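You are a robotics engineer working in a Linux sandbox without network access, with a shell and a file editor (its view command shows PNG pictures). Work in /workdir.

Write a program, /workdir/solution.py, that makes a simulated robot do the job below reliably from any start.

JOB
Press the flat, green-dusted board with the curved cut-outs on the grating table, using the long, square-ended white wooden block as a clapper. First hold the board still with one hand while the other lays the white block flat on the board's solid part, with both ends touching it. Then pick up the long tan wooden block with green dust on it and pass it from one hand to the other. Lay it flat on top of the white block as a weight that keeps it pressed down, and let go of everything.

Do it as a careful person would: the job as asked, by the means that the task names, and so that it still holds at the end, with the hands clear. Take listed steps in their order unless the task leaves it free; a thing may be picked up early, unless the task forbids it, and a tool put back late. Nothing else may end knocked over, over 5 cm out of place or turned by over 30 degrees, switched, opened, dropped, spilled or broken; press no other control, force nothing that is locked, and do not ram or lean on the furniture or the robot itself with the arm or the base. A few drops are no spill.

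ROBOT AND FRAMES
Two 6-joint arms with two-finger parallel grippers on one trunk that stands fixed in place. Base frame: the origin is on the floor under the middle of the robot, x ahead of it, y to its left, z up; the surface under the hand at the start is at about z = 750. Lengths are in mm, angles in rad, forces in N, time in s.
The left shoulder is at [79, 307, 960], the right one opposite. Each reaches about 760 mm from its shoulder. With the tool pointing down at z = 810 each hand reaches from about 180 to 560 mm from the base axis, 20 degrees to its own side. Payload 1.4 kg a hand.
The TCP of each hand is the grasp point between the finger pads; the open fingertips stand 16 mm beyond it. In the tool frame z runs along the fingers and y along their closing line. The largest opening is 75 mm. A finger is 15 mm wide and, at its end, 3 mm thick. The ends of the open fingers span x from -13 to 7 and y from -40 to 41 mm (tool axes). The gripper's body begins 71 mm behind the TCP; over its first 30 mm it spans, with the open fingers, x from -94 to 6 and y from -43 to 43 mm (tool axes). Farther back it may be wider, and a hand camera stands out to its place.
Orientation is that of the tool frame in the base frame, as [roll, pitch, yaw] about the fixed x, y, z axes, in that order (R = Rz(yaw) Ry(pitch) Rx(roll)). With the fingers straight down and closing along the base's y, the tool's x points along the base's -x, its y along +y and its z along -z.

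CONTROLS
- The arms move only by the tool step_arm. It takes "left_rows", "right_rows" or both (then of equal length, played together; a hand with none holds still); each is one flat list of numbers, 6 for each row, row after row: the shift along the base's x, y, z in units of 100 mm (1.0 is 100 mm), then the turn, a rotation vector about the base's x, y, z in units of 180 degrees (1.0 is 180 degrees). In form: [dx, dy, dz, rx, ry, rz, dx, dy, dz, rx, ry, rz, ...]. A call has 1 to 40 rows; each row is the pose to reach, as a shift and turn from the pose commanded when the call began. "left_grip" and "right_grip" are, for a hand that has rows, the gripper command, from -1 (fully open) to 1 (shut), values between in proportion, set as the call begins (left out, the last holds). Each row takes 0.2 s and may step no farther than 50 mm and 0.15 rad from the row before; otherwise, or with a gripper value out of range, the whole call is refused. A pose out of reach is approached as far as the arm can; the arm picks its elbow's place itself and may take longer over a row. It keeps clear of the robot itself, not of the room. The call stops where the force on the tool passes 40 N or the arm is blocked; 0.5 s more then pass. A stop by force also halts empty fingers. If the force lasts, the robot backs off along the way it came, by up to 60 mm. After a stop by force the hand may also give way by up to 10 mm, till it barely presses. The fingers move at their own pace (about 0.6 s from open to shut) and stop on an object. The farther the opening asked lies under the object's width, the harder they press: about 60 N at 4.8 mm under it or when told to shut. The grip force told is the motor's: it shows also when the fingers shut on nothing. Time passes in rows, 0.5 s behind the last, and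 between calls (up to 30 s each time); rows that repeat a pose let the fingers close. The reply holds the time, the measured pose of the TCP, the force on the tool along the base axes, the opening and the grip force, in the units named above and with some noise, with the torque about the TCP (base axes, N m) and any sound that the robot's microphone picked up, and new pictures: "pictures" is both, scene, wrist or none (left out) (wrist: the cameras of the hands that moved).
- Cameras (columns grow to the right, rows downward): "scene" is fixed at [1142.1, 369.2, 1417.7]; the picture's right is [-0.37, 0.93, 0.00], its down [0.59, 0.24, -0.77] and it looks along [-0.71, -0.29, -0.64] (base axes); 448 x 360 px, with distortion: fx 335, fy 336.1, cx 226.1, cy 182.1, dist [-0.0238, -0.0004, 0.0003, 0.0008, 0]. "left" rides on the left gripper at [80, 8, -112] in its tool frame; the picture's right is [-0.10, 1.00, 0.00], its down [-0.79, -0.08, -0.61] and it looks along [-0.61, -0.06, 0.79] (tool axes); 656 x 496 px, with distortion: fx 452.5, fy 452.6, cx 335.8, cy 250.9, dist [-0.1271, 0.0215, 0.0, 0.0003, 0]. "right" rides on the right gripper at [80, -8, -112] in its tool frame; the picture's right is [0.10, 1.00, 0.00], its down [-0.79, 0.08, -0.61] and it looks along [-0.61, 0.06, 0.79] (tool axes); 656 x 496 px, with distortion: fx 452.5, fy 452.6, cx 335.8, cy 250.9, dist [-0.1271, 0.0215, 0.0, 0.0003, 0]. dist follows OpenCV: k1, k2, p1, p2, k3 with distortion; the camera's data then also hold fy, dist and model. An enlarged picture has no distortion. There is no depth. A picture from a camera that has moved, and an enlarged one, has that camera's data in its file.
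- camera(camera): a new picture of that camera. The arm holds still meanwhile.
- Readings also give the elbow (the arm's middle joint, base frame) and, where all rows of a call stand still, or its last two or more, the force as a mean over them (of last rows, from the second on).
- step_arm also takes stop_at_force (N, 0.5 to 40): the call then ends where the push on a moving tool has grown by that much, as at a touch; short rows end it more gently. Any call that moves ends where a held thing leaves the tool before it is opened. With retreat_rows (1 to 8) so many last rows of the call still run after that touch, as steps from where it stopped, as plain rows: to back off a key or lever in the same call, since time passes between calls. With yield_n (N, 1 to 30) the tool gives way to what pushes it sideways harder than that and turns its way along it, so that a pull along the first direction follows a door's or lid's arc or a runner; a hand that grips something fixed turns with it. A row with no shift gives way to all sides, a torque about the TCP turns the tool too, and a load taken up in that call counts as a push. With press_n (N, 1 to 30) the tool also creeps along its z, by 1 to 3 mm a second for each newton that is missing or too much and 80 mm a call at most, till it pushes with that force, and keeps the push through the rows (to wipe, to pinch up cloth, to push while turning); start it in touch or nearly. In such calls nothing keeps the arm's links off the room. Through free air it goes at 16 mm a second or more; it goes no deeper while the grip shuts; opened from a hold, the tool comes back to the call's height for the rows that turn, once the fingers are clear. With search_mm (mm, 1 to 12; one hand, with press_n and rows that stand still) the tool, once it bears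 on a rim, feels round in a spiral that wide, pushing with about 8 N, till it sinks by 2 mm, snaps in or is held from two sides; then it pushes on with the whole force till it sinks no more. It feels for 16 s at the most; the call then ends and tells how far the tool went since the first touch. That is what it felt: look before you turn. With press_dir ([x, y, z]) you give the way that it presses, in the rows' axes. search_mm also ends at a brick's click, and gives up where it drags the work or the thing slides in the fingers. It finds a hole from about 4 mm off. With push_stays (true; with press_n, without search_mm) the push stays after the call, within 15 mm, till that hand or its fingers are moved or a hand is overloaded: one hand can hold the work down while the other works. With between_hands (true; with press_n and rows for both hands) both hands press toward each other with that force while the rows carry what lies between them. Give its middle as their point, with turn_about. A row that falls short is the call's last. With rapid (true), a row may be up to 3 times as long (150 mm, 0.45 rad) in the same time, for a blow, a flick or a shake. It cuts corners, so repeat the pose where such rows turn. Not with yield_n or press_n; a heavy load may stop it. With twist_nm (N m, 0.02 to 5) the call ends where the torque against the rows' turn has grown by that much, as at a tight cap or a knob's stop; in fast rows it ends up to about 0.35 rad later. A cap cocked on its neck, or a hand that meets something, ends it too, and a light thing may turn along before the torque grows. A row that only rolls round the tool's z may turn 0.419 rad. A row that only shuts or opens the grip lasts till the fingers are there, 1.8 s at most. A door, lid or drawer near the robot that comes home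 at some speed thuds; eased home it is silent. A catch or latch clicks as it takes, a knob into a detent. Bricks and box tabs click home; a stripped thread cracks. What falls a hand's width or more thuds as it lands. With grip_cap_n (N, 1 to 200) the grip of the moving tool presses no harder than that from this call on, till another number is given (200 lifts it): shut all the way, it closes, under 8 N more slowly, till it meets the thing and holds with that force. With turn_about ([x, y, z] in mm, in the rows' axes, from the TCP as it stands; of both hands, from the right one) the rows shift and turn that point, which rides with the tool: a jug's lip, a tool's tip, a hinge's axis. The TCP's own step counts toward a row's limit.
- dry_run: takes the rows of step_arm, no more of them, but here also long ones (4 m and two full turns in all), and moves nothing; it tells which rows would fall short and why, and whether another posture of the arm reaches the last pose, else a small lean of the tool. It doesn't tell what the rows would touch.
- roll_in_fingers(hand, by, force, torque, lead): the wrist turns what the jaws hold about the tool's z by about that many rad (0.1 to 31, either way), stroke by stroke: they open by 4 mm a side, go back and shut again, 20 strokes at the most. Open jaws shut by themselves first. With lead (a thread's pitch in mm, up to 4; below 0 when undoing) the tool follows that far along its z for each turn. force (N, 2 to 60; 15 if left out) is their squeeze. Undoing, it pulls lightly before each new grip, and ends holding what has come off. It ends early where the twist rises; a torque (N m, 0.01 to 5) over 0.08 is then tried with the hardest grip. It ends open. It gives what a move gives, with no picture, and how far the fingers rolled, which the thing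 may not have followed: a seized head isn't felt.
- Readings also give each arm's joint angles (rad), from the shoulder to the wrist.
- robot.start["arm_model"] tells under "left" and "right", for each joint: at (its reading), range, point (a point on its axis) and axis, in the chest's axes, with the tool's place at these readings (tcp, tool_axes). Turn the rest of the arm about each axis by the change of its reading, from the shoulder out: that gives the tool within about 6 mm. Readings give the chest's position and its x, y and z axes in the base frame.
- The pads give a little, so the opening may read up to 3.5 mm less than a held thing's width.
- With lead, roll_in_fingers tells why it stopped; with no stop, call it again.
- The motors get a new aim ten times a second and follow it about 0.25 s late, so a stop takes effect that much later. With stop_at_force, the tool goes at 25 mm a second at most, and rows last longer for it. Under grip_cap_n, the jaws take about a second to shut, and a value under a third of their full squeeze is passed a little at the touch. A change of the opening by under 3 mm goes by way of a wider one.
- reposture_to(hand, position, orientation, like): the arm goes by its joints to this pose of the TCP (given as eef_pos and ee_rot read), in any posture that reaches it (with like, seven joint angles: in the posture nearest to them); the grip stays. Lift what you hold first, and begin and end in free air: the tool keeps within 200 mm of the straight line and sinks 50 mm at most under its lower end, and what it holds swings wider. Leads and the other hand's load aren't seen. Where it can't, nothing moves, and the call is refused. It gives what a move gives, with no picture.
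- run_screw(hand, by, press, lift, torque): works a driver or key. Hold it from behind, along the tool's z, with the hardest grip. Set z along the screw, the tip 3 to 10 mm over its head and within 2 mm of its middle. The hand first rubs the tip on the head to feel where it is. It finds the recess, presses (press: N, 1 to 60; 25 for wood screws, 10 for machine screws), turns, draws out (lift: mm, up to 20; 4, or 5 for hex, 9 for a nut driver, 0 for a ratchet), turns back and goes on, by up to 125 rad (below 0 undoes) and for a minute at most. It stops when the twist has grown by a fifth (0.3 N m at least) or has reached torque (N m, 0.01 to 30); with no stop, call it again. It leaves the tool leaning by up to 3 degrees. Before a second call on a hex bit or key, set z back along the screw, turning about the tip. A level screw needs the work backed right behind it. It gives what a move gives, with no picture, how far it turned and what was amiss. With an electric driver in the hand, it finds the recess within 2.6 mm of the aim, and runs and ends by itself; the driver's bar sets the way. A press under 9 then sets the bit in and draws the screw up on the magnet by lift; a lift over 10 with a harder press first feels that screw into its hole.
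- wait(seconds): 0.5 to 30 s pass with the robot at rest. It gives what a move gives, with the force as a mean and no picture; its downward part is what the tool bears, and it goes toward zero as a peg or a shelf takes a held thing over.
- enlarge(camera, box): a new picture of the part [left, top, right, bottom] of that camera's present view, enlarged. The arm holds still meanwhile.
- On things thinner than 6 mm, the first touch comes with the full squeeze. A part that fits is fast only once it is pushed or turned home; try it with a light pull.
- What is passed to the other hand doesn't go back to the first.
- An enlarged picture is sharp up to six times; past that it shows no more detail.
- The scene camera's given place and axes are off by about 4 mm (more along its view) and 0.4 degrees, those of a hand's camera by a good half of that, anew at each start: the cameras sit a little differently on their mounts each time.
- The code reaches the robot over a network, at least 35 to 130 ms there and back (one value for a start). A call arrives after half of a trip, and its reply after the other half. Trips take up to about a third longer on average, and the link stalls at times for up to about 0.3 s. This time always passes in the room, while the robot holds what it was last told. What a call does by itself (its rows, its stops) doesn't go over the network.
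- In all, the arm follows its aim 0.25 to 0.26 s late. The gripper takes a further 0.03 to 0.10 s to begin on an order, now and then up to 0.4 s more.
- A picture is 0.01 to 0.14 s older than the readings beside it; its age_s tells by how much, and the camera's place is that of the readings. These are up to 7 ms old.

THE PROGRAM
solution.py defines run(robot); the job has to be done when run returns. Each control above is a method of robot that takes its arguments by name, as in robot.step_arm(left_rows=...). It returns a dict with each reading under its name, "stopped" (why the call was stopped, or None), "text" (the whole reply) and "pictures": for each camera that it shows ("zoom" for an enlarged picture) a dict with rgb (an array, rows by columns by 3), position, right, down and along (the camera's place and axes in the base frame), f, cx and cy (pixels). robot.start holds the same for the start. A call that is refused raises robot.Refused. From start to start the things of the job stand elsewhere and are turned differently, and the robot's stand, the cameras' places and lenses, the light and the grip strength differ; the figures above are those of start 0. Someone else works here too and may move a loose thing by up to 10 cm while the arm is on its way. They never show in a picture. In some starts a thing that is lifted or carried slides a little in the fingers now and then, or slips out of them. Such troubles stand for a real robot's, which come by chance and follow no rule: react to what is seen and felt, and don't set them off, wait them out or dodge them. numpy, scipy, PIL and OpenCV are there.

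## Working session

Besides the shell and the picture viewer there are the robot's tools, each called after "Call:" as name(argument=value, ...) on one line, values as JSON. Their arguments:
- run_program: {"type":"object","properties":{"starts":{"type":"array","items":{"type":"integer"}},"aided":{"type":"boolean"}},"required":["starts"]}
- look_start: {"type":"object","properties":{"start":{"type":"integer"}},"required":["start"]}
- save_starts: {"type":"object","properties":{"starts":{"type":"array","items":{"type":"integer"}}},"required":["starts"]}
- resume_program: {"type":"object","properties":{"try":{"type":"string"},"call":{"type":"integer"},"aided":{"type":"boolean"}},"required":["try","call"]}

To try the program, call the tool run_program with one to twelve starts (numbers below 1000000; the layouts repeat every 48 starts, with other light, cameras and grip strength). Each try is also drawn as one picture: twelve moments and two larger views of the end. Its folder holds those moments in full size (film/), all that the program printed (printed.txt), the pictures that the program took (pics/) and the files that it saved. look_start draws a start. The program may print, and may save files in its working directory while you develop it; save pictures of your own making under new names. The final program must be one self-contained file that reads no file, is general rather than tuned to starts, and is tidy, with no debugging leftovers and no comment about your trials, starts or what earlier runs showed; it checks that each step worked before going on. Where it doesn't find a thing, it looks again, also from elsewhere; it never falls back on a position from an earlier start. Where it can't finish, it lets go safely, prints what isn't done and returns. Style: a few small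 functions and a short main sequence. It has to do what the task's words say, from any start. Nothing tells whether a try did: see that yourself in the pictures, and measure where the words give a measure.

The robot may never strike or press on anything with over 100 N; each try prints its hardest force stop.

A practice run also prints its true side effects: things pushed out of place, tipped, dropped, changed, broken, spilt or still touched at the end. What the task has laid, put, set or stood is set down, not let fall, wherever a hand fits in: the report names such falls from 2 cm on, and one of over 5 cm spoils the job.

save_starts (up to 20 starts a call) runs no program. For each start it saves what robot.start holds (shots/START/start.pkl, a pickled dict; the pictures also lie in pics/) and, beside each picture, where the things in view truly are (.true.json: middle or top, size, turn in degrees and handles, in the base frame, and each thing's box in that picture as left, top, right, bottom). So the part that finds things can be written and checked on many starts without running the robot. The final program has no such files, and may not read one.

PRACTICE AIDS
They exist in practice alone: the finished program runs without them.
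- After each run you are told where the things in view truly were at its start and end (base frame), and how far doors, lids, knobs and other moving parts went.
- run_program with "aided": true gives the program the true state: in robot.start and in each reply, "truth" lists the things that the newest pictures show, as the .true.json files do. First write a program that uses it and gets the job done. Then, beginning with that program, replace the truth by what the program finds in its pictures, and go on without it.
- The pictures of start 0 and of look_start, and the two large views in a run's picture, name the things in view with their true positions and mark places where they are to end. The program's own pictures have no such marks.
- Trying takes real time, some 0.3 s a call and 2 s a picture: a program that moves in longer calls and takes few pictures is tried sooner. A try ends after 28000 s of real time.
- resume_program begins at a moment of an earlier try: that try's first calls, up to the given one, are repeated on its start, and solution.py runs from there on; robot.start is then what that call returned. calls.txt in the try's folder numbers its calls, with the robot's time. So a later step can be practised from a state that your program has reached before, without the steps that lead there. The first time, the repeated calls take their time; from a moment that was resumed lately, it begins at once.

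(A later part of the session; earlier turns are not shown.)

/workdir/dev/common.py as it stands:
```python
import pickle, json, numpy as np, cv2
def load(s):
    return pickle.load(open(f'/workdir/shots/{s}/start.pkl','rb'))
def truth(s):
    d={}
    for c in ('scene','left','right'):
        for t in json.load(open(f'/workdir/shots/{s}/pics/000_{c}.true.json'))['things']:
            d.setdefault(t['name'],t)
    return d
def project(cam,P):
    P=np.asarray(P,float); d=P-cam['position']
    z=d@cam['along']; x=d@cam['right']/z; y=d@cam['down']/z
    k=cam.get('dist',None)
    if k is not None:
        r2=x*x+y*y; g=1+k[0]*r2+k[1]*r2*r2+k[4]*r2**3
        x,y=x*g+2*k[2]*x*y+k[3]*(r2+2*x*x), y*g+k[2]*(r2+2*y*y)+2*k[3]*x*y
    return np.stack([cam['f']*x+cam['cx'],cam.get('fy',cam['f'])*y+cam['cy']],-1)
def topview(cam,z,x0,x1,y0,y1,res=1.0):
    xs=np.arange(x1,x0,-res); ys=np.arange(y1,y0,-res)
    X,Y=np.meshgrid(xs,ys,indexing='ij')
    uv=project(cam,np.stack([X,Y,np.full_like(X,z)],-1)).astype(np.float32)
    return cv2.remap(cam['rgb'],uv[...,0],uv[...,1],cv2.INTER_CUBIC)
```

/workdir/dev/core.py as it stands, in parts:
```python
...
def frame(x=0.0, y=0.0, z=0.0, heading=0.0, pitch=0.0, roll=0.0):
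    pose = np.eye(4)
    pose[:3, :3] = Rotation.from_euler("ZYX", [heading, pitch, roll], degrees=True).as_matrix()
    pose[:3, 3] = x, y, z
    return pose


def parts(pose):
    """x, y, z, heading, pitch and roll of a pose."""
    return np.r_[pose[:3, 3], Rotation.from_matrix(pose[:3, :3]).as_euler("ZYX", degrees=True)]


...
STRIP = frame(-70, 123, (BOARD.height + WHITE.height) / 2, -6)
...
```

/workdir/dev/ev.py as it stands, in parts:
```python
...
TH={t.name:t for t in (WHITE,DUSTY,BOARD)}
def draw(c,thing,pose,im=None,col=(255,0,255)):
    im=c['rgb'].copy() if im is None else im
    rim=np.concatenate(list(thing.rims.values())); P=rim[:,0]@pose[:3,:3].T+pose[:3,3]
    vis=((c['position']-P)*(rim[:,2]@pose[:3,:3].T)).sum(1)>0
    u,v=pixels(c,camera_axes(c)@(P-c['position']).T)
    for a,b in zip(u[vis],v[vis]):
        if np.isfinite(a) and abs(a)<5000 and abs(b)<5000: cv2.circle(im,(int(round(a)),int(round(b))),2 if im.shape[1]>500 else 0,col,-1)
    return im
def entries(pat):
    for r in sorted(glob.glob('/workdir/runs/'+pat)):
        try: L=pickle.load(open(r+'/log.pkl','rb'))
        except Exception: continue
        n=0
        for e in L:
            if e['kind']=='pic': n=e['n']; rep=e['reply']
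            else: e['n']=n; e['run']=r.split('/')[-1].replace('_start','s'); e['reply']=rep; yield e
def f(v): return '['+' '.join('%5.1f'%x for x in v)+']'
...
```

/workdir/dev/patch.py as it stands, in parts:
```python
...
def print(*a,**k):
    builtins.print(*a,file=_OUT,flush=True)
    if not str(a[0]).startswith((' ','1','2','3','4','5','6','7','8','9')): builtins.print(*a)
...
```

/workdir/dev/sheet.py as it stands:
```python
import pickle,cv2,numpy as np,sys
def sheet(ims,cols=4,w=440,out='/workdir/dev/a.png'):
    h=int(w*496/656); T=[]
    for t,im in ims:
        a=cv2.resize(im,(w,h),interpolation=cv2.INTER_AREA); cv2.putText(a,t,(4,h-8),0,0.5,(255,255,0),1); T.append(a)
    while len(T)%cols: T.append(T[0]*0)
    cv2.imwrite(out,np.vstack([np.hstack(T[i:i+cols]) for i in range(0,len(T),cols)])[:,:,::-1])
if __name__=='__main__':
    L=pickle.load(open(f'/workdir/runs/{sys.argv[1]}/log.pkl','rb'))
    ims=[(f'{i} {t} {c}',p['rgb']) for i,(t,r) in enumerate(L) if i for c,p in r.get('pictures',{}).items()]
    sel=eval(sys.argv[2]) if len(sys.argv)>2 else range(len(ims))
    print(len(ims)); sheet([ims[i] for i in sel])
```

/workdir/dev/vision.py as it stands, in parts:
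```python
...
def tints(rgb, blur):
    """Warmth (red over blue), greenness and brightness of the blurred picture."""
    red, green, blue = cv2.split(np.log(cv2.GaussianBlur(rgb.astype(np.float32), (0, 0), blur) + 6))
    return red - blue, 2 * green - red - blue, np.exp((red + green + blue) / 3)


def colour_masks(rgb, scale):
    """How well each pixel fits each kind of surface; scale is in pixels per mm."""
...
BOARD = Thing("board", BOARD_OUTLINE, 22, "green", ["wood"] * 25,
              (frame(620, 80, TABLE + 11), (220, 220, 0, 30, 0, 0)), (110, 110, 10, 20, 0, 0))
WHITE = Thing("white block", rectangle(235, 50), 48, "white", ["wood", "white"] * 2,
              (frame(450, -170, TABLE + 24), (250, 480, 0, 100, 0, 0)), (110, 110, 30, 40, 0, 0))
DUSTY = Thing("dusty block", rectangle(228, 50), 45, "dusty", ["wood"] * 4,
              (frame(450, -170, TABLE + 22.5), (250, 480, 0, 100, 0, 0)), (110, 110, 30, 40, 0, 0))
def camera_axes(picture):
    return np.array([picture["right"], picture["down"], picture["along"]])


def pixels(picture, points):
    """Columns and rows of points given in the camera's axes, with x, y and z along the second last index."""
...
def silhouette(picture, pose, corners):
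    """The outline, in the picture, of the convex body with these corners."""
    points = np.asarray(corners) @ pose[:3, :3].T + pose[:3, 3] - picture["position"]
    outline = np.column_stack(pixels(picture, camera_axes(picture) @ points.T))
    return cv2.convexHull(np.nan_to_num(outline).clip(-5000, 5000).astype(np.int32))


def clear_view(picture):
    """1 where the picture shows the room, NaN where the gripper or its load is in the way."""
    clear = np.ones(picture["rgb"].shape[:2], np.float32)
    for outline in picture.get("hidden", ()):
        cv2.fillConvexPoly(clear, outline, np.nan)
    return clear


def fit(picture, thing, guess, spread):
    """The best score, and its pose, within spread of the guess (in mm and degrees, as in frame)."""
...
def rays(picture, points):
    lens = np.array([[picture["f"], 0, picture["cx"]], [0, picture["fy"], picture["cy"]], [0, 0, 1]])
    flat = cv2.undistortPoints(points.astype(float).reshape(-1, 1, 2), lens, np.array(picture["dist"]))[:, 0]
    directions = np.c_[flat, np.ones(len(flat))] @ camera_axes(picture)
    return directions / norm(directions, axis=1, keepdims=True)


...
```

View /workdir/runs/016_start24/film.png

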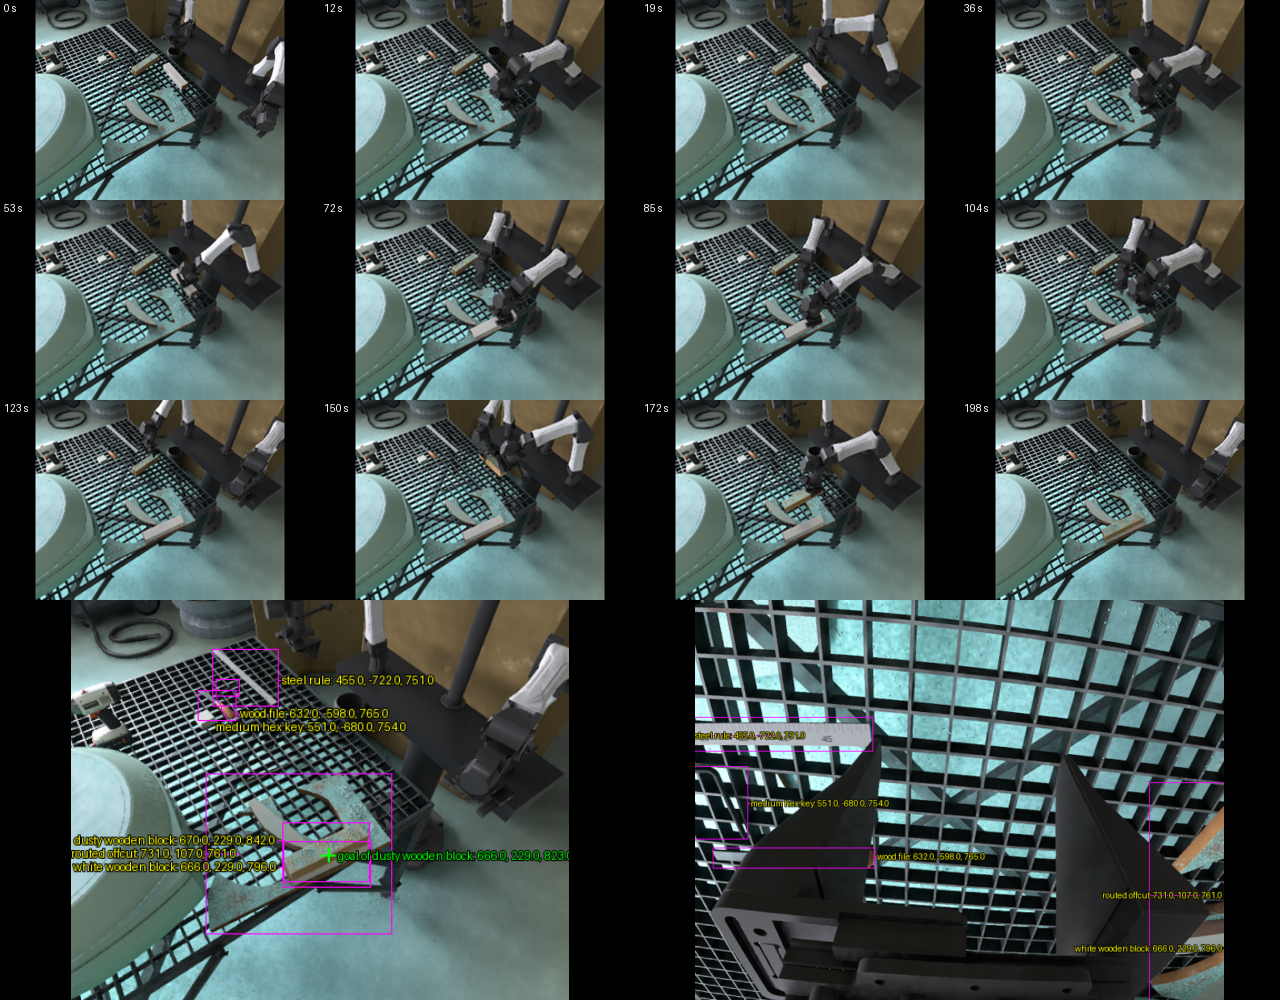

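```bash
cd /workdir/dev; python3 -c "
import pickle,cv2,numpy as np
P=pickle.load(open('../runs/017_start36/P.pkl','rb'))
ims=[z['pictures']['zoom']['rgb'] for t,z in P]
cv2.imwrite('a.png',np.vstack([np.hstack(ims[:3]),np.hstack(ims[3:])])[:,:,::-1])
t,z=P[0]
print({a:(b.shape if a=='rgb' else b) for a,b in z['pictures']['zoom'].items()})
print({a:(b.shape if a=='rgb' else b) for a,b in t['pictures']['scene'].items()})
print(z.keys(), z['text'])
for t,z in P: print([(x['name'][:5],x['centre'],x['yaw'],x['tilt']) for x in t['truth'] if x['name'][:5] in ('white','dusty','route')])
"; cat ../runs/017_start36/printed.txt | cut -c1-400
```

```text
{'position': array([1279.1,  386.8, 1418.8]), 'right': array([-0.2708,  0.9626,  0.    ]), 'down': array([ 0.6097,  0.1715, -0.7739]), 'along': array([-0.745 , -0.2096, -0.6333]), 'f': 728.0, 'cx': 147.6, 'cy': 138.9, 'age_s': 0.077, 'rgb': (358, 448, 3)}
{'position': array([1279.1,  386.8, 1418.8]), 'right': array([-0.2708,  0.9626,  0.    ]), 'down': array([ 0.6097,  0.1715, -0.7739]), 'along': array([-0.745 , -0.2096, -0.6333]), 'f': 325.3, 'cx': 226.1, 'cy': 182.1, 'fy': 326.4, 'dist': array([-0.0238, -0.0004,  0.0003,  0.0008,  0.    ]), 'model': 'radial', 'age_s': 0.071, 'rgb': (360, 448, 3)}
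dict_keys(['stopped', 'text', '2.24 times; it has an f, cx and cy of its own', 'truth', 'pictures']) 2.24 times; it has an f, cx and cy of its own
[('route', [671.0, 107.0, 761.0], 180.0, 0), ('white', [592.0, 240.0, 796.0], -7.0, 0), ('dusty', [580.0, 242.0, 873.0], -8.0, 7), ('white', [649.0, -528.0, 764.0], -168.0, 0)]
[('route', [671.0, 107.0, 761.0], 180.0, 0), ('white', [592.0, 240.0, 796.0], -7.0, 0), ('dusty', [582.0, 241.0, 857.0], -8.0, 8), ('white', [649.0, -528.0, 764.0], -168.0, 0)]
[('route', [671.0, 107.0, 761.0], 180.0, 0), ('white', [592.0, 240.0, 796.0], -7.0, 0), ('dusty', [582.0, 241.0, 857.0], -8.0, 8), ('white', [649.0, -528.0, 764.0], -168.0, 0)]
[('route', [671.0, 107.0, 761.0], 180.0, 0), ('white', [592.0, 241.0, 796.0], -7.0, 0), ('dusty', [581.0, 247.0, 842.0], -7.0, 0), ('white', [649.0, -528.0, 764.0], -168.0, 0)]
[('route', [671.0, 107.0, 761.0], 180.0, 0), ('white', [592.0, 241.0, 796.0], -7.0, 0), ('dusty', [581.0, 247.0, 842.0], -7.0, 0), ('white', [649.0, -528.0, 764.0], -168.0, 0)]
[('route', [671.0, 107.0, 761.0], 180.0, 0), ('white', [592.0, 241.0, 796.0], -7.0, 0), ('dusty', [581.0, 247.0, 842.0], -7.0, 0), ('white', [649.0, -528.0, 764.0], -168.0, 0)]
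start [542.6, 246.7, 859.8] [174.8  42.8 170.9] [6.3, -0.7, -3.7] [0.138, 0.466, 0.0, 1.888, 0.04, 1.648, -0.016] [([580.0, 242.0, 873.0], -8.0, 7, [839.0, 908.0])] []
press [544.6, 246.0, 841.3] [174.8  44.1 170.8] [0.9, -0.3, 0.1] [0.138, 0.503, 0.0, 1.932, -0.063, 1.648, -0.016] [([582.0, 241.0, 857.0], -8.0, 8, [820.0, 895.0])] []
press [545.1, 246.0, 841.2] [174.8  44.4 170.8] [-2.4, 1.1, 4.0] [0.138, 0.503, 0.0, 1.937, -0.075, 1.648, -0.016] [([582.0, 241.0, 857.0], -8.0, 8, [820.0, 894.0])] []
open [543.2, 246.4, 840.2] [174.9  43.8 170.9] [-0.1, -0.5, 0.8] [0.138, 0.503, 0.0, 1.936, -0.063, 1.646, -0.016] [([581.0, 247.0, 842.0], -7.0, 0, [820.0, 865.0])] ["left hand out of reach, approached as far as the arm can: row 1 (row 1: the arm can't take that pose from this posture; short by 0.0 mm and 0.07 rad)"]
up [554.3, 244.3, 864.8] [174.9  42.7 170.8] [0.4, -0.7, -3.1] [0.138, 0.496, 0.0, 1.817, 0.082, 1.646, -0.016] [([581.0, 247.0, 842.0], -7.0, 0, [820.0, 865.0])] []
up [557.3, 244.7, 911.6] [174.9  43.  170.9] [-0.7, 0.3, -4.1] [0.136, 0.431, 0.0, 1.716, 0.243, 1.644, -0.016] [([581.0, 247.0, 842.0], -7.0, 0, [820.0, 865.0])] []
{'zoom': {'position': array([1279.1,  386.8, 1418.8]), 'right': array([-0.2708,  0.9626,  0.    ]), 'down': array([ 0.6097,  0.1715, -0.7739]), 'along': array([-0.745 , -0.2096, -0.6333]), 'f': 728.0, 'cx': 147.6, 'cy': 138.9, 'age_s': 0.077, 'rgb': (358, 448, 3)}}
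```

View /workdir/dev/a.png

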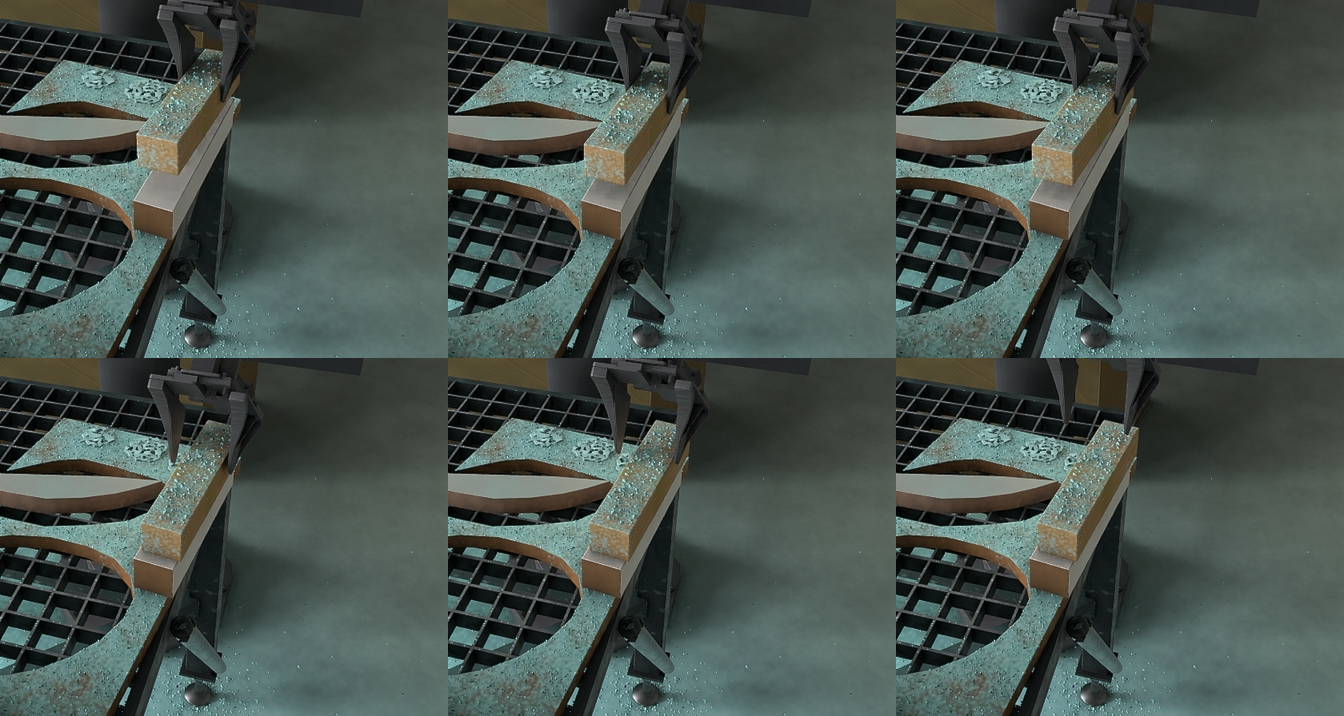

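```bash
cd /workdir/dev; cat > t_scene.py <<'E'
import os; os.environ['OMP_NUM_THREADS']=os.environ['OPENBLAS_NUM_THREADS']='1'
from ev import *
import ev
from common import load,truth
from multiprocessing import Pool
cv2.setNumThreads(1)
if len(sys.argv)>1: ev.POWER,ev.COST=eval(sys.argv[1])
def one(s):
    st=load(s); t=truth(s); c=st['pictures']['scene']; out=[]
    for th,n in ((WHITE,'white wooden block'),(DUSTY,'dusty wooden block'),(BOARD,'routed offcut')):
        sc,pose=fit(c,th,*th.area); p=parts(pose)
        e=p[:3]-t[n]['centre']; y=(p[3]-t[n]['yaw']+90)%180-90; bad=np.hypot(*e[:2])>32 or abs(y)>8
        out.append((sc,bad,np.r_[e[:2],y]))
    return out
R=Pool(2).map(one,range(48))
for k in (0,1,2):
    sc=np.array([r[k][0] for r in R]); E=np.array([r[k][2] for r in R if not r[k][1]])
    print('bad',[(s,round(float(r[k][0]),2)) for s,r in enumerate(R) if r[k][1]],'true',np.sort(sc)[[0,1,2,5,24]].round(2),E.mean(0).round(1),E.std(0).round(1),abs(E).max(0).round(1))
E
time python3 t_scene.py "(1,0.25)"; python3 t_scene.py "(1,0)"
```

```text
bad [] true [0.34 0.36 0.37 0.38 0.45] [-0.4 -2.8  0.4] [7.4 6.5 0.7] [27.8 16.1  2.4]
bad [] true [0.3  0.34 0.41 0.47 0.6 ] [ 0.6 -0.2  0.3] [7.5 7.4 0.9] [21.6 21.3  2.2]
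bad [] true [0.16 0.23 0.36 0.4  0.48] [-2.2  2.1 -0.4] [6.4 4.6 0.5] [20.9 13.7  1.4]
bad [] true [0.34 0.36 0.37 0.38 0.45] [-0.4 -2.7  0.3] [7.3 6.6 0.6] [27.6 16.1  1.6]
bad [(0, 0.28), (15, 0.17), (16, 0.34), (17, 0.29), (37, 0.31)] true [0.17 0.28 0.29 0.34 0.58] [ 0.2 -0.9  0.3] [7.6 6.7 0.9] [21.8 15.4  2.2]
bad [] true [0.16 0.23 0.34 0.39 0.48] [-2.2  2.2 -0.4] [6.4 4.6 0.4] [20.8 13.5  1.2]
real	2m33.530s
user	4m29.703s
sys	0m27.602s
```

```bash
cd /workdir/dev; cat > t6.py <<'E'
from ev import *
import ev
P=pickle.load(open('../runs/017_start36/P.pkl','rb'))
ims=[]
for cost in (0,0.15,0.25):
  ev.COST=cost
  for (t,z),pit in list(zip(P,(-7,-8,-8,0,0,0)))[::2]+[(P[1],-8)]:
    c=z['pictures']['zoom']; T={x['name']:x for x in t['truth']}; im=c['rgb'].copy(); out=[]
    for th,n,sp,col in ((BOARD,'routed offcut',(110,110,0,20,0,0),(255,255,0)),(WHITE,'white wooden block',(110,110,0,30,0,0),(255,0,255)),(DUSTY,'dusty wooden block',(30,30,0,10,4,0),(255,0,0))):
        g=frame(*T[n]['centre'],(T[n]['yaw']+90)%180-90,pit if th is DUSTY else 0)
        sc,p=fit(c,th,frame(8,-10)@g@frame(heading=3),sp); draw(c,th,p,im,col); out.append('%.2f %s'%(sc,f((parts(p)-parts(g))[[0,1,3,4]])))
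    print(cost,*out); ims.append(im)
cv2.imwrite('a.png',cv2.resize(np.vstack([np.hstack([i[:,:320] for i in ims[k:k+4]]) for k in (0,8)]),None,fx=1.3,fy=1.3)[:,:,::-1])
E
python3 t6.py
```

```text
0 0.47 [-20.0   4.6  -0.7   0.0] 0.44 [-16.8   2.1   0.1   0.0] 0.41 [-21.2  -1.8  -0.7   1.3]
0 0.47 [-20.1   4.6  -0.7   0.0] 0.41 [-16.6   2.1   0.0   0.0] 0.41 [-21.0  -1.1  -0.8   1.4]
0 0.49 [-20.3   4.8  -0.8   0.0] 0.39 [-16.7   1.4  -0.0   0.0] 0.58 [-20.1   0.6  -0.9   1.6]
0 0.48 [-20.2   4.7  -0.7   0.0] 0.40 [-16.6   2.1   0.1   0.0] 0.40 [-21.1  -1.5  -0.6   1.0]
0.15 0.47 [-20.1   4.6  -0.7   0.0] 0.44 [-16.7   2.0   0.1   0.0] 0.41 [-21.2  -1.8  -0.6   1.2]
0.15 0.47 [-20.2   4.7  -0.7   0.0] 0.41 [-16.6   2.1   0.1   0.0] 0.42 [-21.0  -1.1  -0.8   1.4]
0.15 0.49 [-20.4   4.9  -0.8   0.0] 0.39 [-16.6   1.5  -0.1   0.0] 0.59 [-19.8   0.5  -0.8   1.5]
0.15 0.47 [-20.2   4.7  -0.7   0.0] 0.40 [-16.6   2.1   0.1   0.0] 0.40 [-21.1  -1.6  -0.6   1.0]
0.25 0.47 [-20.1   4.6  -0.7   0.0] 0.44 [-16.7   2.0   0.0   0.0] 0.41 [-21.2  -1.7  -0.7   1.3]
0.25 0.47 [-20.2   4.6  -0.7   0.0] 0.41 [-16.6   2.1   0.1   0.0] 0.41 [-21.0  -1.1  -0.7   1.3]
0.25 0.49 [-20.3   4.8  -0.8   0.0] 0.39 [-16.7   1.5  -0.1   0.0] 0.59 [-19.8   0.6  -0.9   1.5]
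0.25 0.47 [-20.1   4.6  -0.7   0.0] 0.40 [-16.7   2.1   0.0   0.0] 0.40 [-21.1  -1.6  -0.5   0.9]
```

View /workdir/dev/a.png

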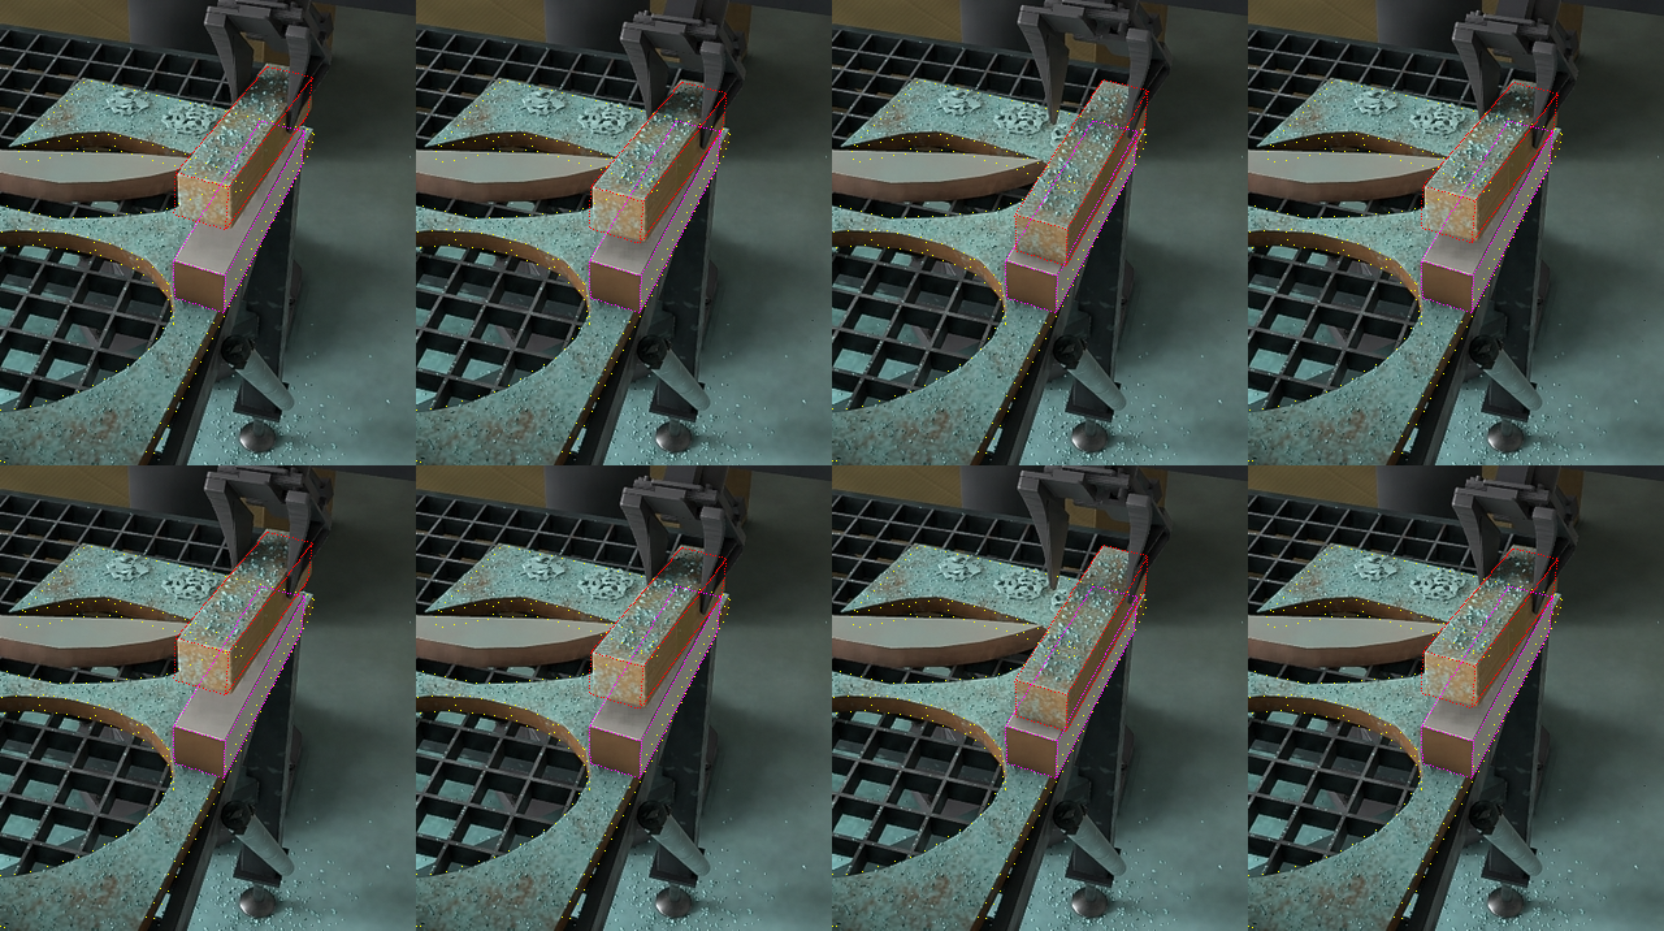

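```bash
cd /workdir/dev; python3 - <<'E'
from ev import *
for e in entries('01[46]_*'):
    if e['tag'].startswith('set_down'):
        t=e['truth']; p=parts(e['got']); print(e['run'],e['n'],e['thing'][0],f(p[:3]-t['centre']),'%.1f'%((p[3]-t['yaw']+90)%180-90),f(p[4:]),t['tilt'],'%.2f'%e['score'],t['centre'])
E
```

```text
014s13 86 w [  5.2  -0.3  -6.7] 0.2 [  0.8   0.7] 1 0.77 [634.0, 236.0, 836.0]
014s13 88 w [  4.6  -2.1  -7.1] -0.2 [ -0.5   0.4] 1 0.76 [641.0, 234.0, 811.0]
014s18 58 w [  4.8  -4.0  -4.5] 0.3 [  1.3   0.4] 2 0.82 [655.0, 190.0, 840.0]
014s18 60 w [  3.8  -4.1  -5.4] 0.3 [ -0.9   0.2] 0 0.77 [664.0, 188.0, 818.0]
014s18 115 d [  4.9  -2.5  -2.9] 0.2 [  7.1   1.8] 9 0.52 [658.0, 184.0, 878.0]
014s18 117 d [  5.7  -2.3  -3.5] 0.1 [  1.0   0.1] 2 0.46 [654.0, 184.0, 848.0]
014s4 89 w [ 10.2   3.8 -11.3] 0.0 [ -2.1  -1.5] 2 0.72 [510.0, 169.0, 848.0]
014s4 91 w [  9.1   3.9 -11.7] 0.1 [ -0.4   0.1] 1 0.80 [518.0, 167.0, 815.0]
014s4 143 d [ 10.3   5.8  -8.6] -0.5 [  5.9   2.3] 7 0.72 [510.0, 169.0, 879.0]
014s4 145 d [  9.5   6.2  -9.5] -0.3 [  1.0  -0.7] 2 0.65 [512.0, 165.0, 857.0]
014s5 59 w [  5.2  -1.2   1.4] 1.0 [  1.0   0.3] 2 0.63 [545.0, 236.0, 830.0]
014s5 61 w [  5.0  -1.9   1.7] 0.7 [ -0.9   0.2] 2 0.63 [554.0, 231.0, 807.0]
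014s5 106 d [  6.1  -2.1   0.4] -0.8 [  0.5  -0.2] 1 0.60 [547.0, 228.0, 888.0]
014s5 108 d [  5.3  -2.0   0.4] -0.8 [  0.2  -0.5] 1 0.60 [548.0, 230.0, 856.0]
016s13 39 w [  4.5  -2.3  -6.2] -0.1 [  1.1   0.0] 1 0.77 [630.0, 238.0, 840.0]
016s13 41 w [  3.9  -2.3  -7.1] -0.5 [ -0.8   0.1] 1 0.78 [644.0, 235.0, 819.0]
016s13 98 d [  6.8   0.8  -5.6] 1.2 [  1.1  -0.4] 2 0.28 [632.0, 233.0, 886.0]
016s13 100 d [  5.9  -0.8  -6.7] -1.4 [  0.5  -0.8] 1 0.32 [632.0, 231.0, 857.0]
016s16 40 w [  2.8   2.9  -4.9] -0.2 [  1.2   0.0] 2 0.76 [480.0, 239.0, 838.0]
016s16 42 w [  3.1   1.8  -5.7] -0.4 [  0.2   0.1] 0 0.79 [483.0, 234.0, 807.0]
016s16 96 d [  5.3   3.8  -8.8] 0.2 [  3.2  -1.1] 2 0.37 [474.0, 231.0, 894.0]
016s16 98 d [  6.0   5.1  -8.9] 1.1 [  0.5   0.7] 1 0.36 [471.0, 231.0, 858.0]
016s22 62 w [ -8.6  -6.9  47.2] -1.4 [ -3.0   8.5] 20 0.43 [480.0, 195.0, 813.0]
016s22 64 w [  3.6  -2.3  42.5] 0.5 [ -7.8   3.5] 10 0.44 [524.0, 196.0, 794.0]
016s22 86 w [-18.6   1.3  39.5] 0.9 [ -2.2   2.8] 11 0.37 [453.0, 161.0, 826.0]
016s22 88 w [  3.9   6.7  36.9] 1.3 [ -6.7   0.0] 5 0.36 [507.0, 150.0, 805.0]
016s22 108 w [  5.4   3.4  -3.5] -0.2 [  1.0   0.0] 1 0.87 [453.0, 125.0, 851.0]
016s22 110 w [  4.7   3.4  -3.0] 0.1 [ -0.6   0.1] 0 0.87 [462.0, 121.0, 820.0]
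016s22 177 d [  9.8   7.0 -15.5] 0.1 [ 10.8   0.5] 5 0.60 [449.0, 116.0, 885.0]
016s22 179 d [  7.8   0.5 -15.3] -1.6 [  1.7  -0.5] 5 0.58 [447.0, 118.0, 864.0]
016s24 52 w [  6.2  -1.7   3.3] -0.1 [  4.4  -1.4] 5 0.83 [663.0, 232.0, 831.0]
016s24 54 w [  7.4  -2.1   4.8] -0.5 [ -0.5  -0.5] 1 0.82 [667.0, 231.0, 796.0]
016s24 103 d [  6.7  -1.8   1.2] -0.7 [  8.6  -2.1] 7 0.59 [664.0, 224.0, 875.0]
016s24 105 d [  7.0  -2.9   2.5] -1.4 [  0.8  -0.3] 1 0.59 [667.0, 226.0, 845.0]
016s31 70 w [  6.7   0.5  -6.6] 0.7 [  2.7   0.4] 2 0.65 [515.0, 136.0, 844.0]
016s31 72 w [  6.9   0.6  -5.7] 0.7 [ -1.8  -1.2] 2 0.62 [521.0, 133.0, 816.0]
016s31 119 d [  8.8   2.7  -4.3] -0.3 [  4.6   0.8] 5 0.47 [509.0, 131.0, 876.0]
016s31 121 d [  9.1   0.1 -15.3] -1.7 [  5.5  -2.7] 1 0.49 [512.0, 129.0, 861.0]
016s34 67 w [  6.4  -4.4  -4.2] -1.2 [  4.1   0.3] 4 0.56 [546.0, 268.0, 848.0]
016s34 69 w [  6.0  -5.2  -4.2] -1.6 [  0.3   0.4] 2 0.55 [550.0, 266.0, 816.0]
016s36 66 w [  5.1  -2.2 -11.0] 0.0 [ -0.3  -0.0] 0 0.72 [593.0, 241.0, 860.0]
016s36 68 w [  4.2  -2.6 -12.5] -0.6 [ -1.1   0.2] 1 0.71 [601.0, 241.0, 828.0]
016s36 115 d [  4.7   2.9 -22.6] 1.1 [ 11.5  -0.9] 6 0.61 [587.0, 240.0, 884.0]
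016s36 117 d [  7.6  -0.7 -24.7] 0.0 [  1.4  -0.3] 6 0.58 [582.0, 238.0, 866.0]
016s40 56 w [  2.2  -5.1   6.4] 1.4 [  1.4   0.2] 2 0.73 [590.0, 185.0, 823.0]
016s40 58 w [  1.3  -4.9   6.4] 1.6 [ -0.8   0.1] 1 0.71 [602.0, 182.0, 806.0]
016s40 108 d [  2.4  -2.8   9.1] -0.2 [  1.5   0.8] 3 0.43 [588.0, 183.0, 867.0]
016s40 110 d [  7.0   0.7  -8.1] 0.8 [  6.3   0.2] 0 0.39 [593.0, 177.0, 860.0]
```

View /workdir/start0/pics/000_scene.png

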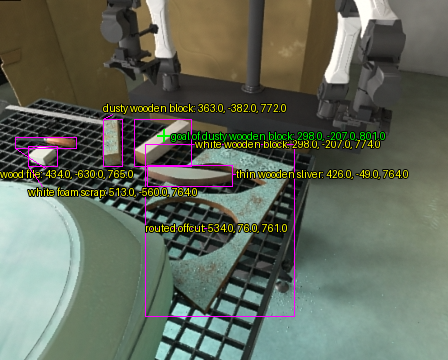

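```bash
cd /workdir/dev; sed -i 's/^COST=0$/COST=0.25/' vision.py; cat > t7.py <<'E'
from ev import *
from common import load,truth
R=[]
for s in range(48):
    c=load(s)['pictures']['scene']; t=truth(s)['routed offcut']
    sc,p=fit(c,BOARD,frame(*t['centre'],t['yaw']-180),(25,25,0,3,0,0)); R.append((sc,s,p,c))
R.sort(key=lambda r:r[0]); print([(r[1],round(float(r[0]),2)) for r in R[:8]])
ims=[]
for sc,s,p,c in R[:3]:
    m=colour_masks(c['rgb'],0.33)
    ims.append(np.hstack([draw(c,BOARD,p)]+[np.dstack([(m[k]*255).astype(np.uint8)]*3) for k in ('green','wood')]))
    w,g,l=tints(c['rgb'],0.7); u,v=pixels(c,camera_axes(c)@((p@STRIP)[:3,3:]-[[0],[0],[24]]-c['position'][:,None])); u,v=int(u[0]),int(v[0])
    print(s,[float(x[v-2:v+3,u-2:u+3].mean().round(2)) for x in (w,g,l)])
cv2.imwrite('a.png',np.vstack(ims)[:,:,::-1])
E
python3 t7.py
```

```text
[(3, 0.16), (44, 0.23), (24, 0.36), (2, 0.39), (35, 0.4), (43, 0.4), (15, 0.4), (19, 0.4)]
3 [-0.1599999964237213, 0.20000000298023224, 137.6699981689453]
44 [-0.009999999776482582, 0.17000000178813934, 139.72999572753906]
24 [-0.05000000074505806, 0.20000000298023224, 98.41000366210938]
```

View /workdir/dev/a.png

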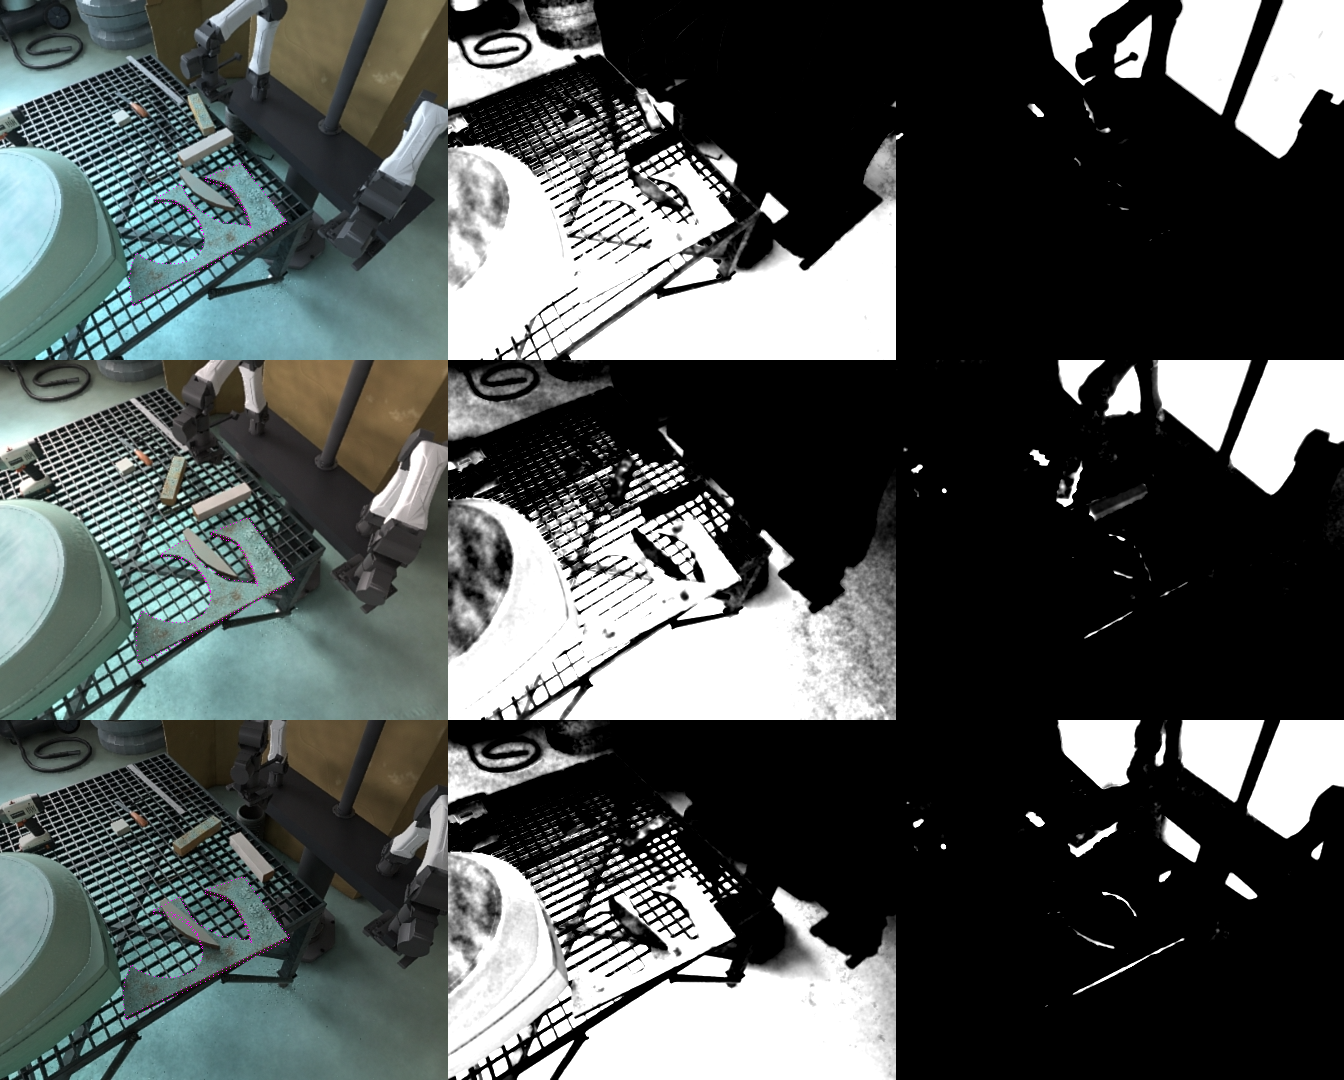

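```bash
cd /workdir/dev; cat > t8.py <<'E'
from ev import *
from common import load,truth
R=[]
for s in range(48):
    c=load(s)['pictures']['scene']; T=truth(s); w,g,l=tints(c['rgb'],0.7); row=[]
    for n,off in (('routed offcut',(-220,60,11)),('white wooden block',(0,0,24)),('dusty wooden block',(0,0,22))):
        t=T[n]; p=frame(*t['centre'],(t['yaw']+90)%180-90)@frame(*off)
        u,v=pixels(c,camera_axes(c)@(p[:3,3:]-c['position'][:,None])); u,v=int(u[0]),int(v[0])
        row+=[np.median(x[v-2:v+3,u-2:u+3]) for x in (w,g,l)]
    ok=l>40
    row+=[w[ok].mean(),g[ok].mean(),l[ok].mean(),np.median(w[ok]),np.median(g[ok]),np.median(l[ok])]
    R.append(row)
R=np.array(R); print(R.mean(0).round(2)); print(R.std(0).round(3))
for k in (9,12):
  print([ (R[:,i]-R[:,k+i%3]).std().round(3) for i in (0,1,3,4,6,7)], [(np.log(R[:,i]/R[:,k+2])).std().round(2) for i in (2,5,8)],[(np.log(R[:,i])).std().round(2) for i in (2,5,8)])
print(R[[3,44,24]].round(2))
E
python3 t8.py
```

```text
[-2.4000e-01  2.8000e-01  1.3660e+02  3.0000e-02  2.0000e-02  1.9129e+02
  3.0000e-02  1.9000e-01  1.5853e+02 -3.0000e-02  1.9000e-01  1.0567e+02
 -8.0000e-02  2.0000e-01  9.8790e+01]
[4.9000e-02 2.1000e-02 2.1289e+01 4.6000e-02 1.9000e-02 2.7642e+01
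 6.7000e-02 2.4000e-02 2.3832e+01 5.2000e-02 2.3000e-02 8.0600e+00
 4.9000e-02 2.3000e-02 1.0875e+01]
[np.float32(0.037), np.float32(0.017), np.float32(0.04), np.float32(0.013), np.float32(0.058), np.float32(0.017)] [np.float32(0.12), np.float32(0.12), np.float32(0.11)] [np.float32(0.15), np.float32(0.14), np.float32(0.15)]
[np.float32(0.032), np.float32(0.017), np.float32(0.035), np.float32(0.012), np.float32(0.054), np.float32(0.017)] [np.float32(0.11), np.float32(0.1), np.float32(0.1)] [np.float32(0.15), np.float32(0.14), np.float32(0.15)]
[[-3.6000e-01  3.0000e-01  1.4382e+02 -9.0000e-02  3.0000e-02  2.0612e+02
  -1.3000e-01  2.1000e-01  1.6749e+02 -1.6000e-01  2.1000e-01  1.1534e+02
  -2.1000e-01  2.3000e-01  1.1076e+02]
 [-1.7000e-01  2.7000e-01  1.4941e+02  1.0000e-01 -1.0000e-02  2.0303e+02
   8.0000e-02  1.6000e-01  1.8084e+02 -2.0000e-02  1.7000e-01  1.1899e+02
  -6.0000e-02  1.8000e-01  1.0869e+02]
 [-2.3000e-01  2.8000e-01  1.1072e+02  5.0000e-02  1.0000e-02  1.5375e+02
   6.0000e-02  1.9000e-01  1.2909e+02 -7.0000e-02  2.2000e-01  9.6080e+01
  -1.1000e-01  2.2000e-01  8.7820e+01]]
```

```bash
cd /workdir/dev; cat > t9.py <<'E'
from ev import *
import ev
def gt(picture,filt):
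    grey = (16 * np.sqrt(cv2.cvtColor(picture["rgb"], cv2.COLOR_RGB2GRAY).astype(float))).astype(np.uint8)
    lines = cv2.createLineSegmentDetector().detect(grey)[0].reshape(-1, 2, 2)
    length = norm(lines[:, 0] - lines[:, 1], axis=1)
    u, v = lines.mean(1).astype(int).T
    bad=np.isnan(clear_view(picture)).astype(np.float32)
    clear = cv2.blur(bad, (17, 17))[v, u] < 0.01
    if filt:
        m=colour_masks(picture['rgb'],2); clear&=cv2.blur(np.maximum(m['wood'],m['white']),(17,17))[v,u]<filt
    first, last = rays(picture, lines[:, 0]), rays(picture, lines[:, 1])
    keep = clear & (length > 12) & (first[:, 2] < -0.15)
    planes, middles, length = np.cross(first, last)[keep], (first + last)[keep] / 2, length[keep]
    planes /= norm(planes, axis=1, keepdims=True)
    turn, each = np.eye(3), np.arange(len(planes))
    for tolerance in np.radians([6, 5, 4, 3, 3, 2, 2, 1.5, 1, 1, 0.7, 0.7, 0.5, 0.5]):
        normals, lever = planes @ turn.T, np.sqrt(1 - (middles @ turn.T)[:, :2] ** 2)
        axis = np.argmin(abs(normals[:, :2] / lever), axis=1)
        miss = (normals[:, :2] / lever)[each, axis]
        slope = np.cross(normals, np.eye(3)[axis]) / lever[each, axis, None]
        weighted = slope.T * np.minimum(length, 40) / (1 + (miss / tolerance) ** 2) ** 2
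        turn = Rotation.from_rotvec(-np.linalg.solve(weighted @ slope + np.eye(3), weighted @ miss)).as_matrix() @ turn
    return np.r_[np.degrees(Rotation.from_matrix(turn).as_rotvec()),np.linalg.eigvalsh(weighted @ slope)[0]]
D={}
for e in entries('016_*'):
    (k,c),=e['reply']['pictures'].items()
    if k=='scene': continue
    c=dict(c,hidden=e['picture']['hidden'])
    if len(c['hidden'])==1: c['hidden']=c['hidden']+[silhouette(e['picture'],e['got'],TH[e['thing']].corners*1.05)]
    D.setdefault((e['run'],k),[]).append((e['n'],e['tag'],gt(c,0),gt(c,0.1)))
for key,L in D.items():
    med=np.median([x[2] for x in L],0); print(key,f(med),len(L),'weak',sum(x[2][3]<40 for x in L),sum(x[3][3]<40 for x in L))
    for n,t,a,b in L:
        if abs(a-med)[2]>1.3 or abs(b-med)[2]>1.3 or abs(a-b)[:3].max()>1: print('   ',n,t[:20],f(a),f(b))
E
python3 t9.py
```

```text
('016s13', 'left') [ -0.4  -1.2   2.5 380.8] 19 weak 0 2
    39 set_down/check_load [ -2.0  -0.6   0.2 691.5] [ -0.9  -1.9   2.7  31.5]
    41 set_down/check_load [ -2.0  -0.5  -0.1 652.9] [ -2.0  -0.5  -0.1 650.5]
    100 set_down/check_load [ -1.8  -1.2   0.7 230.9] [ -1.2  -1.9   2.3  33.9]
('016s13', 'right') [  1.4  -0.4  -1.0 311.5] 10 weak 0 0
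('016s16', 'left') [  0.2  -1.4   1.6 264.5] 19 weak 2 2
('016s16', 'right') [ -0.5   2.1  -1.2 316.1] 10 weak 0 0
('016s22', 'left') [ -0.9  -1.5  -1.3 375.0] 23 weak 0 0
('016s22', 'right') [ -3.3   1.5   0.3 229.3] 26 weak 0 0
    131 pick/confirm [  1.6   3.5   1.9 214.9] [  1.7   3.6   1.9 198.0]
    133 pick/confirm [  1.8   3.7   1.6 218.4] [  1.8   3.7   1.6 194.9]
('016s24', 'left') [  3.2   0.4   1.8 245.5] 22 weak 2 2
('016s24', 'right') [ -0.8  -1.0   2.3 471.1] 10 weak 0 0
('016s31', 'left') [ -1.2  -1.1   1.7 255.6] 20 weak 1 1
    70 set_down/check_load [ -2.4  -0.9   0.3  27.0] [ -2.4  -0.8   0.2  26.4]
('016s31', 'right') [ -0.3   0.9  -1.0 534.3] 17 weak 0 0
('016s34', 'left') [ -0.8  -0.5  -3.6 177.8] 27 weak 2 2
    54 check_load [ -0.1   0.3  -4.9  46.2] [ -0.1   0.3  -5.0  44.3]
('016s34', 'right') [ -2.1   3.1   3.0 310.4] 19 weak 0 0
('016s36', 'left') [ -1.0  -5.2  -1.5 199.1] 46 weak 3 6
    132 pick/confirm [  2.0  -9.9   3.3  84.8] [ -1.4  -5.8  -1.3  85.3]
    142 pick/confirm [  1.1  -8.3   1.9  85.0] [ -1.5  -5.7  -1.2  78.8]
    148 pick/confirm [  1.5  -7.9   2.3 248.1] [ -0.8  -5.3  -2.0 118.1]
    161 pick/confirm [  1.3  -8.4   2.3 449.4] [ -0.9  -5.3  -2.0 165.4]
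    173 pick/confirm [  1.6  -8.1   2.4 371.0] [ -1.0  -5.0  -2.4 136.5]
    185 pick/confirm [  1.2  -8.2   2.2 266.0] [ -1.1  -5.2  -2.1  76.9]
    199 pick/confirm [  0.8  -7.5   1.5 408.4] [ -1.0  -5.0  -2.2  61.1]
    219 pick/confirm [  2.1  -9.6   3.6 117.2] [  1.1  -8.8   2.0  89.3]
('016s36', 'right') [ -2.2   3.0   0.3 322.4] 15 weak 0 0
('016s40', 'left') [ -0.9   2.3  -1.5 264.5] 17 weak 2 3
    58 set_down/check_load [ -1.4   2.9  -3.2  21.7] [ -1.3   2.8  -3.2  21.4]
    108 set_down/check_load [ -1.4   3.0  -3.2  44.5] [ -1.6   3.2  -3.6  38.2]
    110 set_down/check_load [ -0.9   2.4  -2.9  43.1] [ -0.9   2.4  -2.9  41.6]
('016s40', 'right') [  0.3  -0.4  -0.9 577.9] 17 weak 0 0
```

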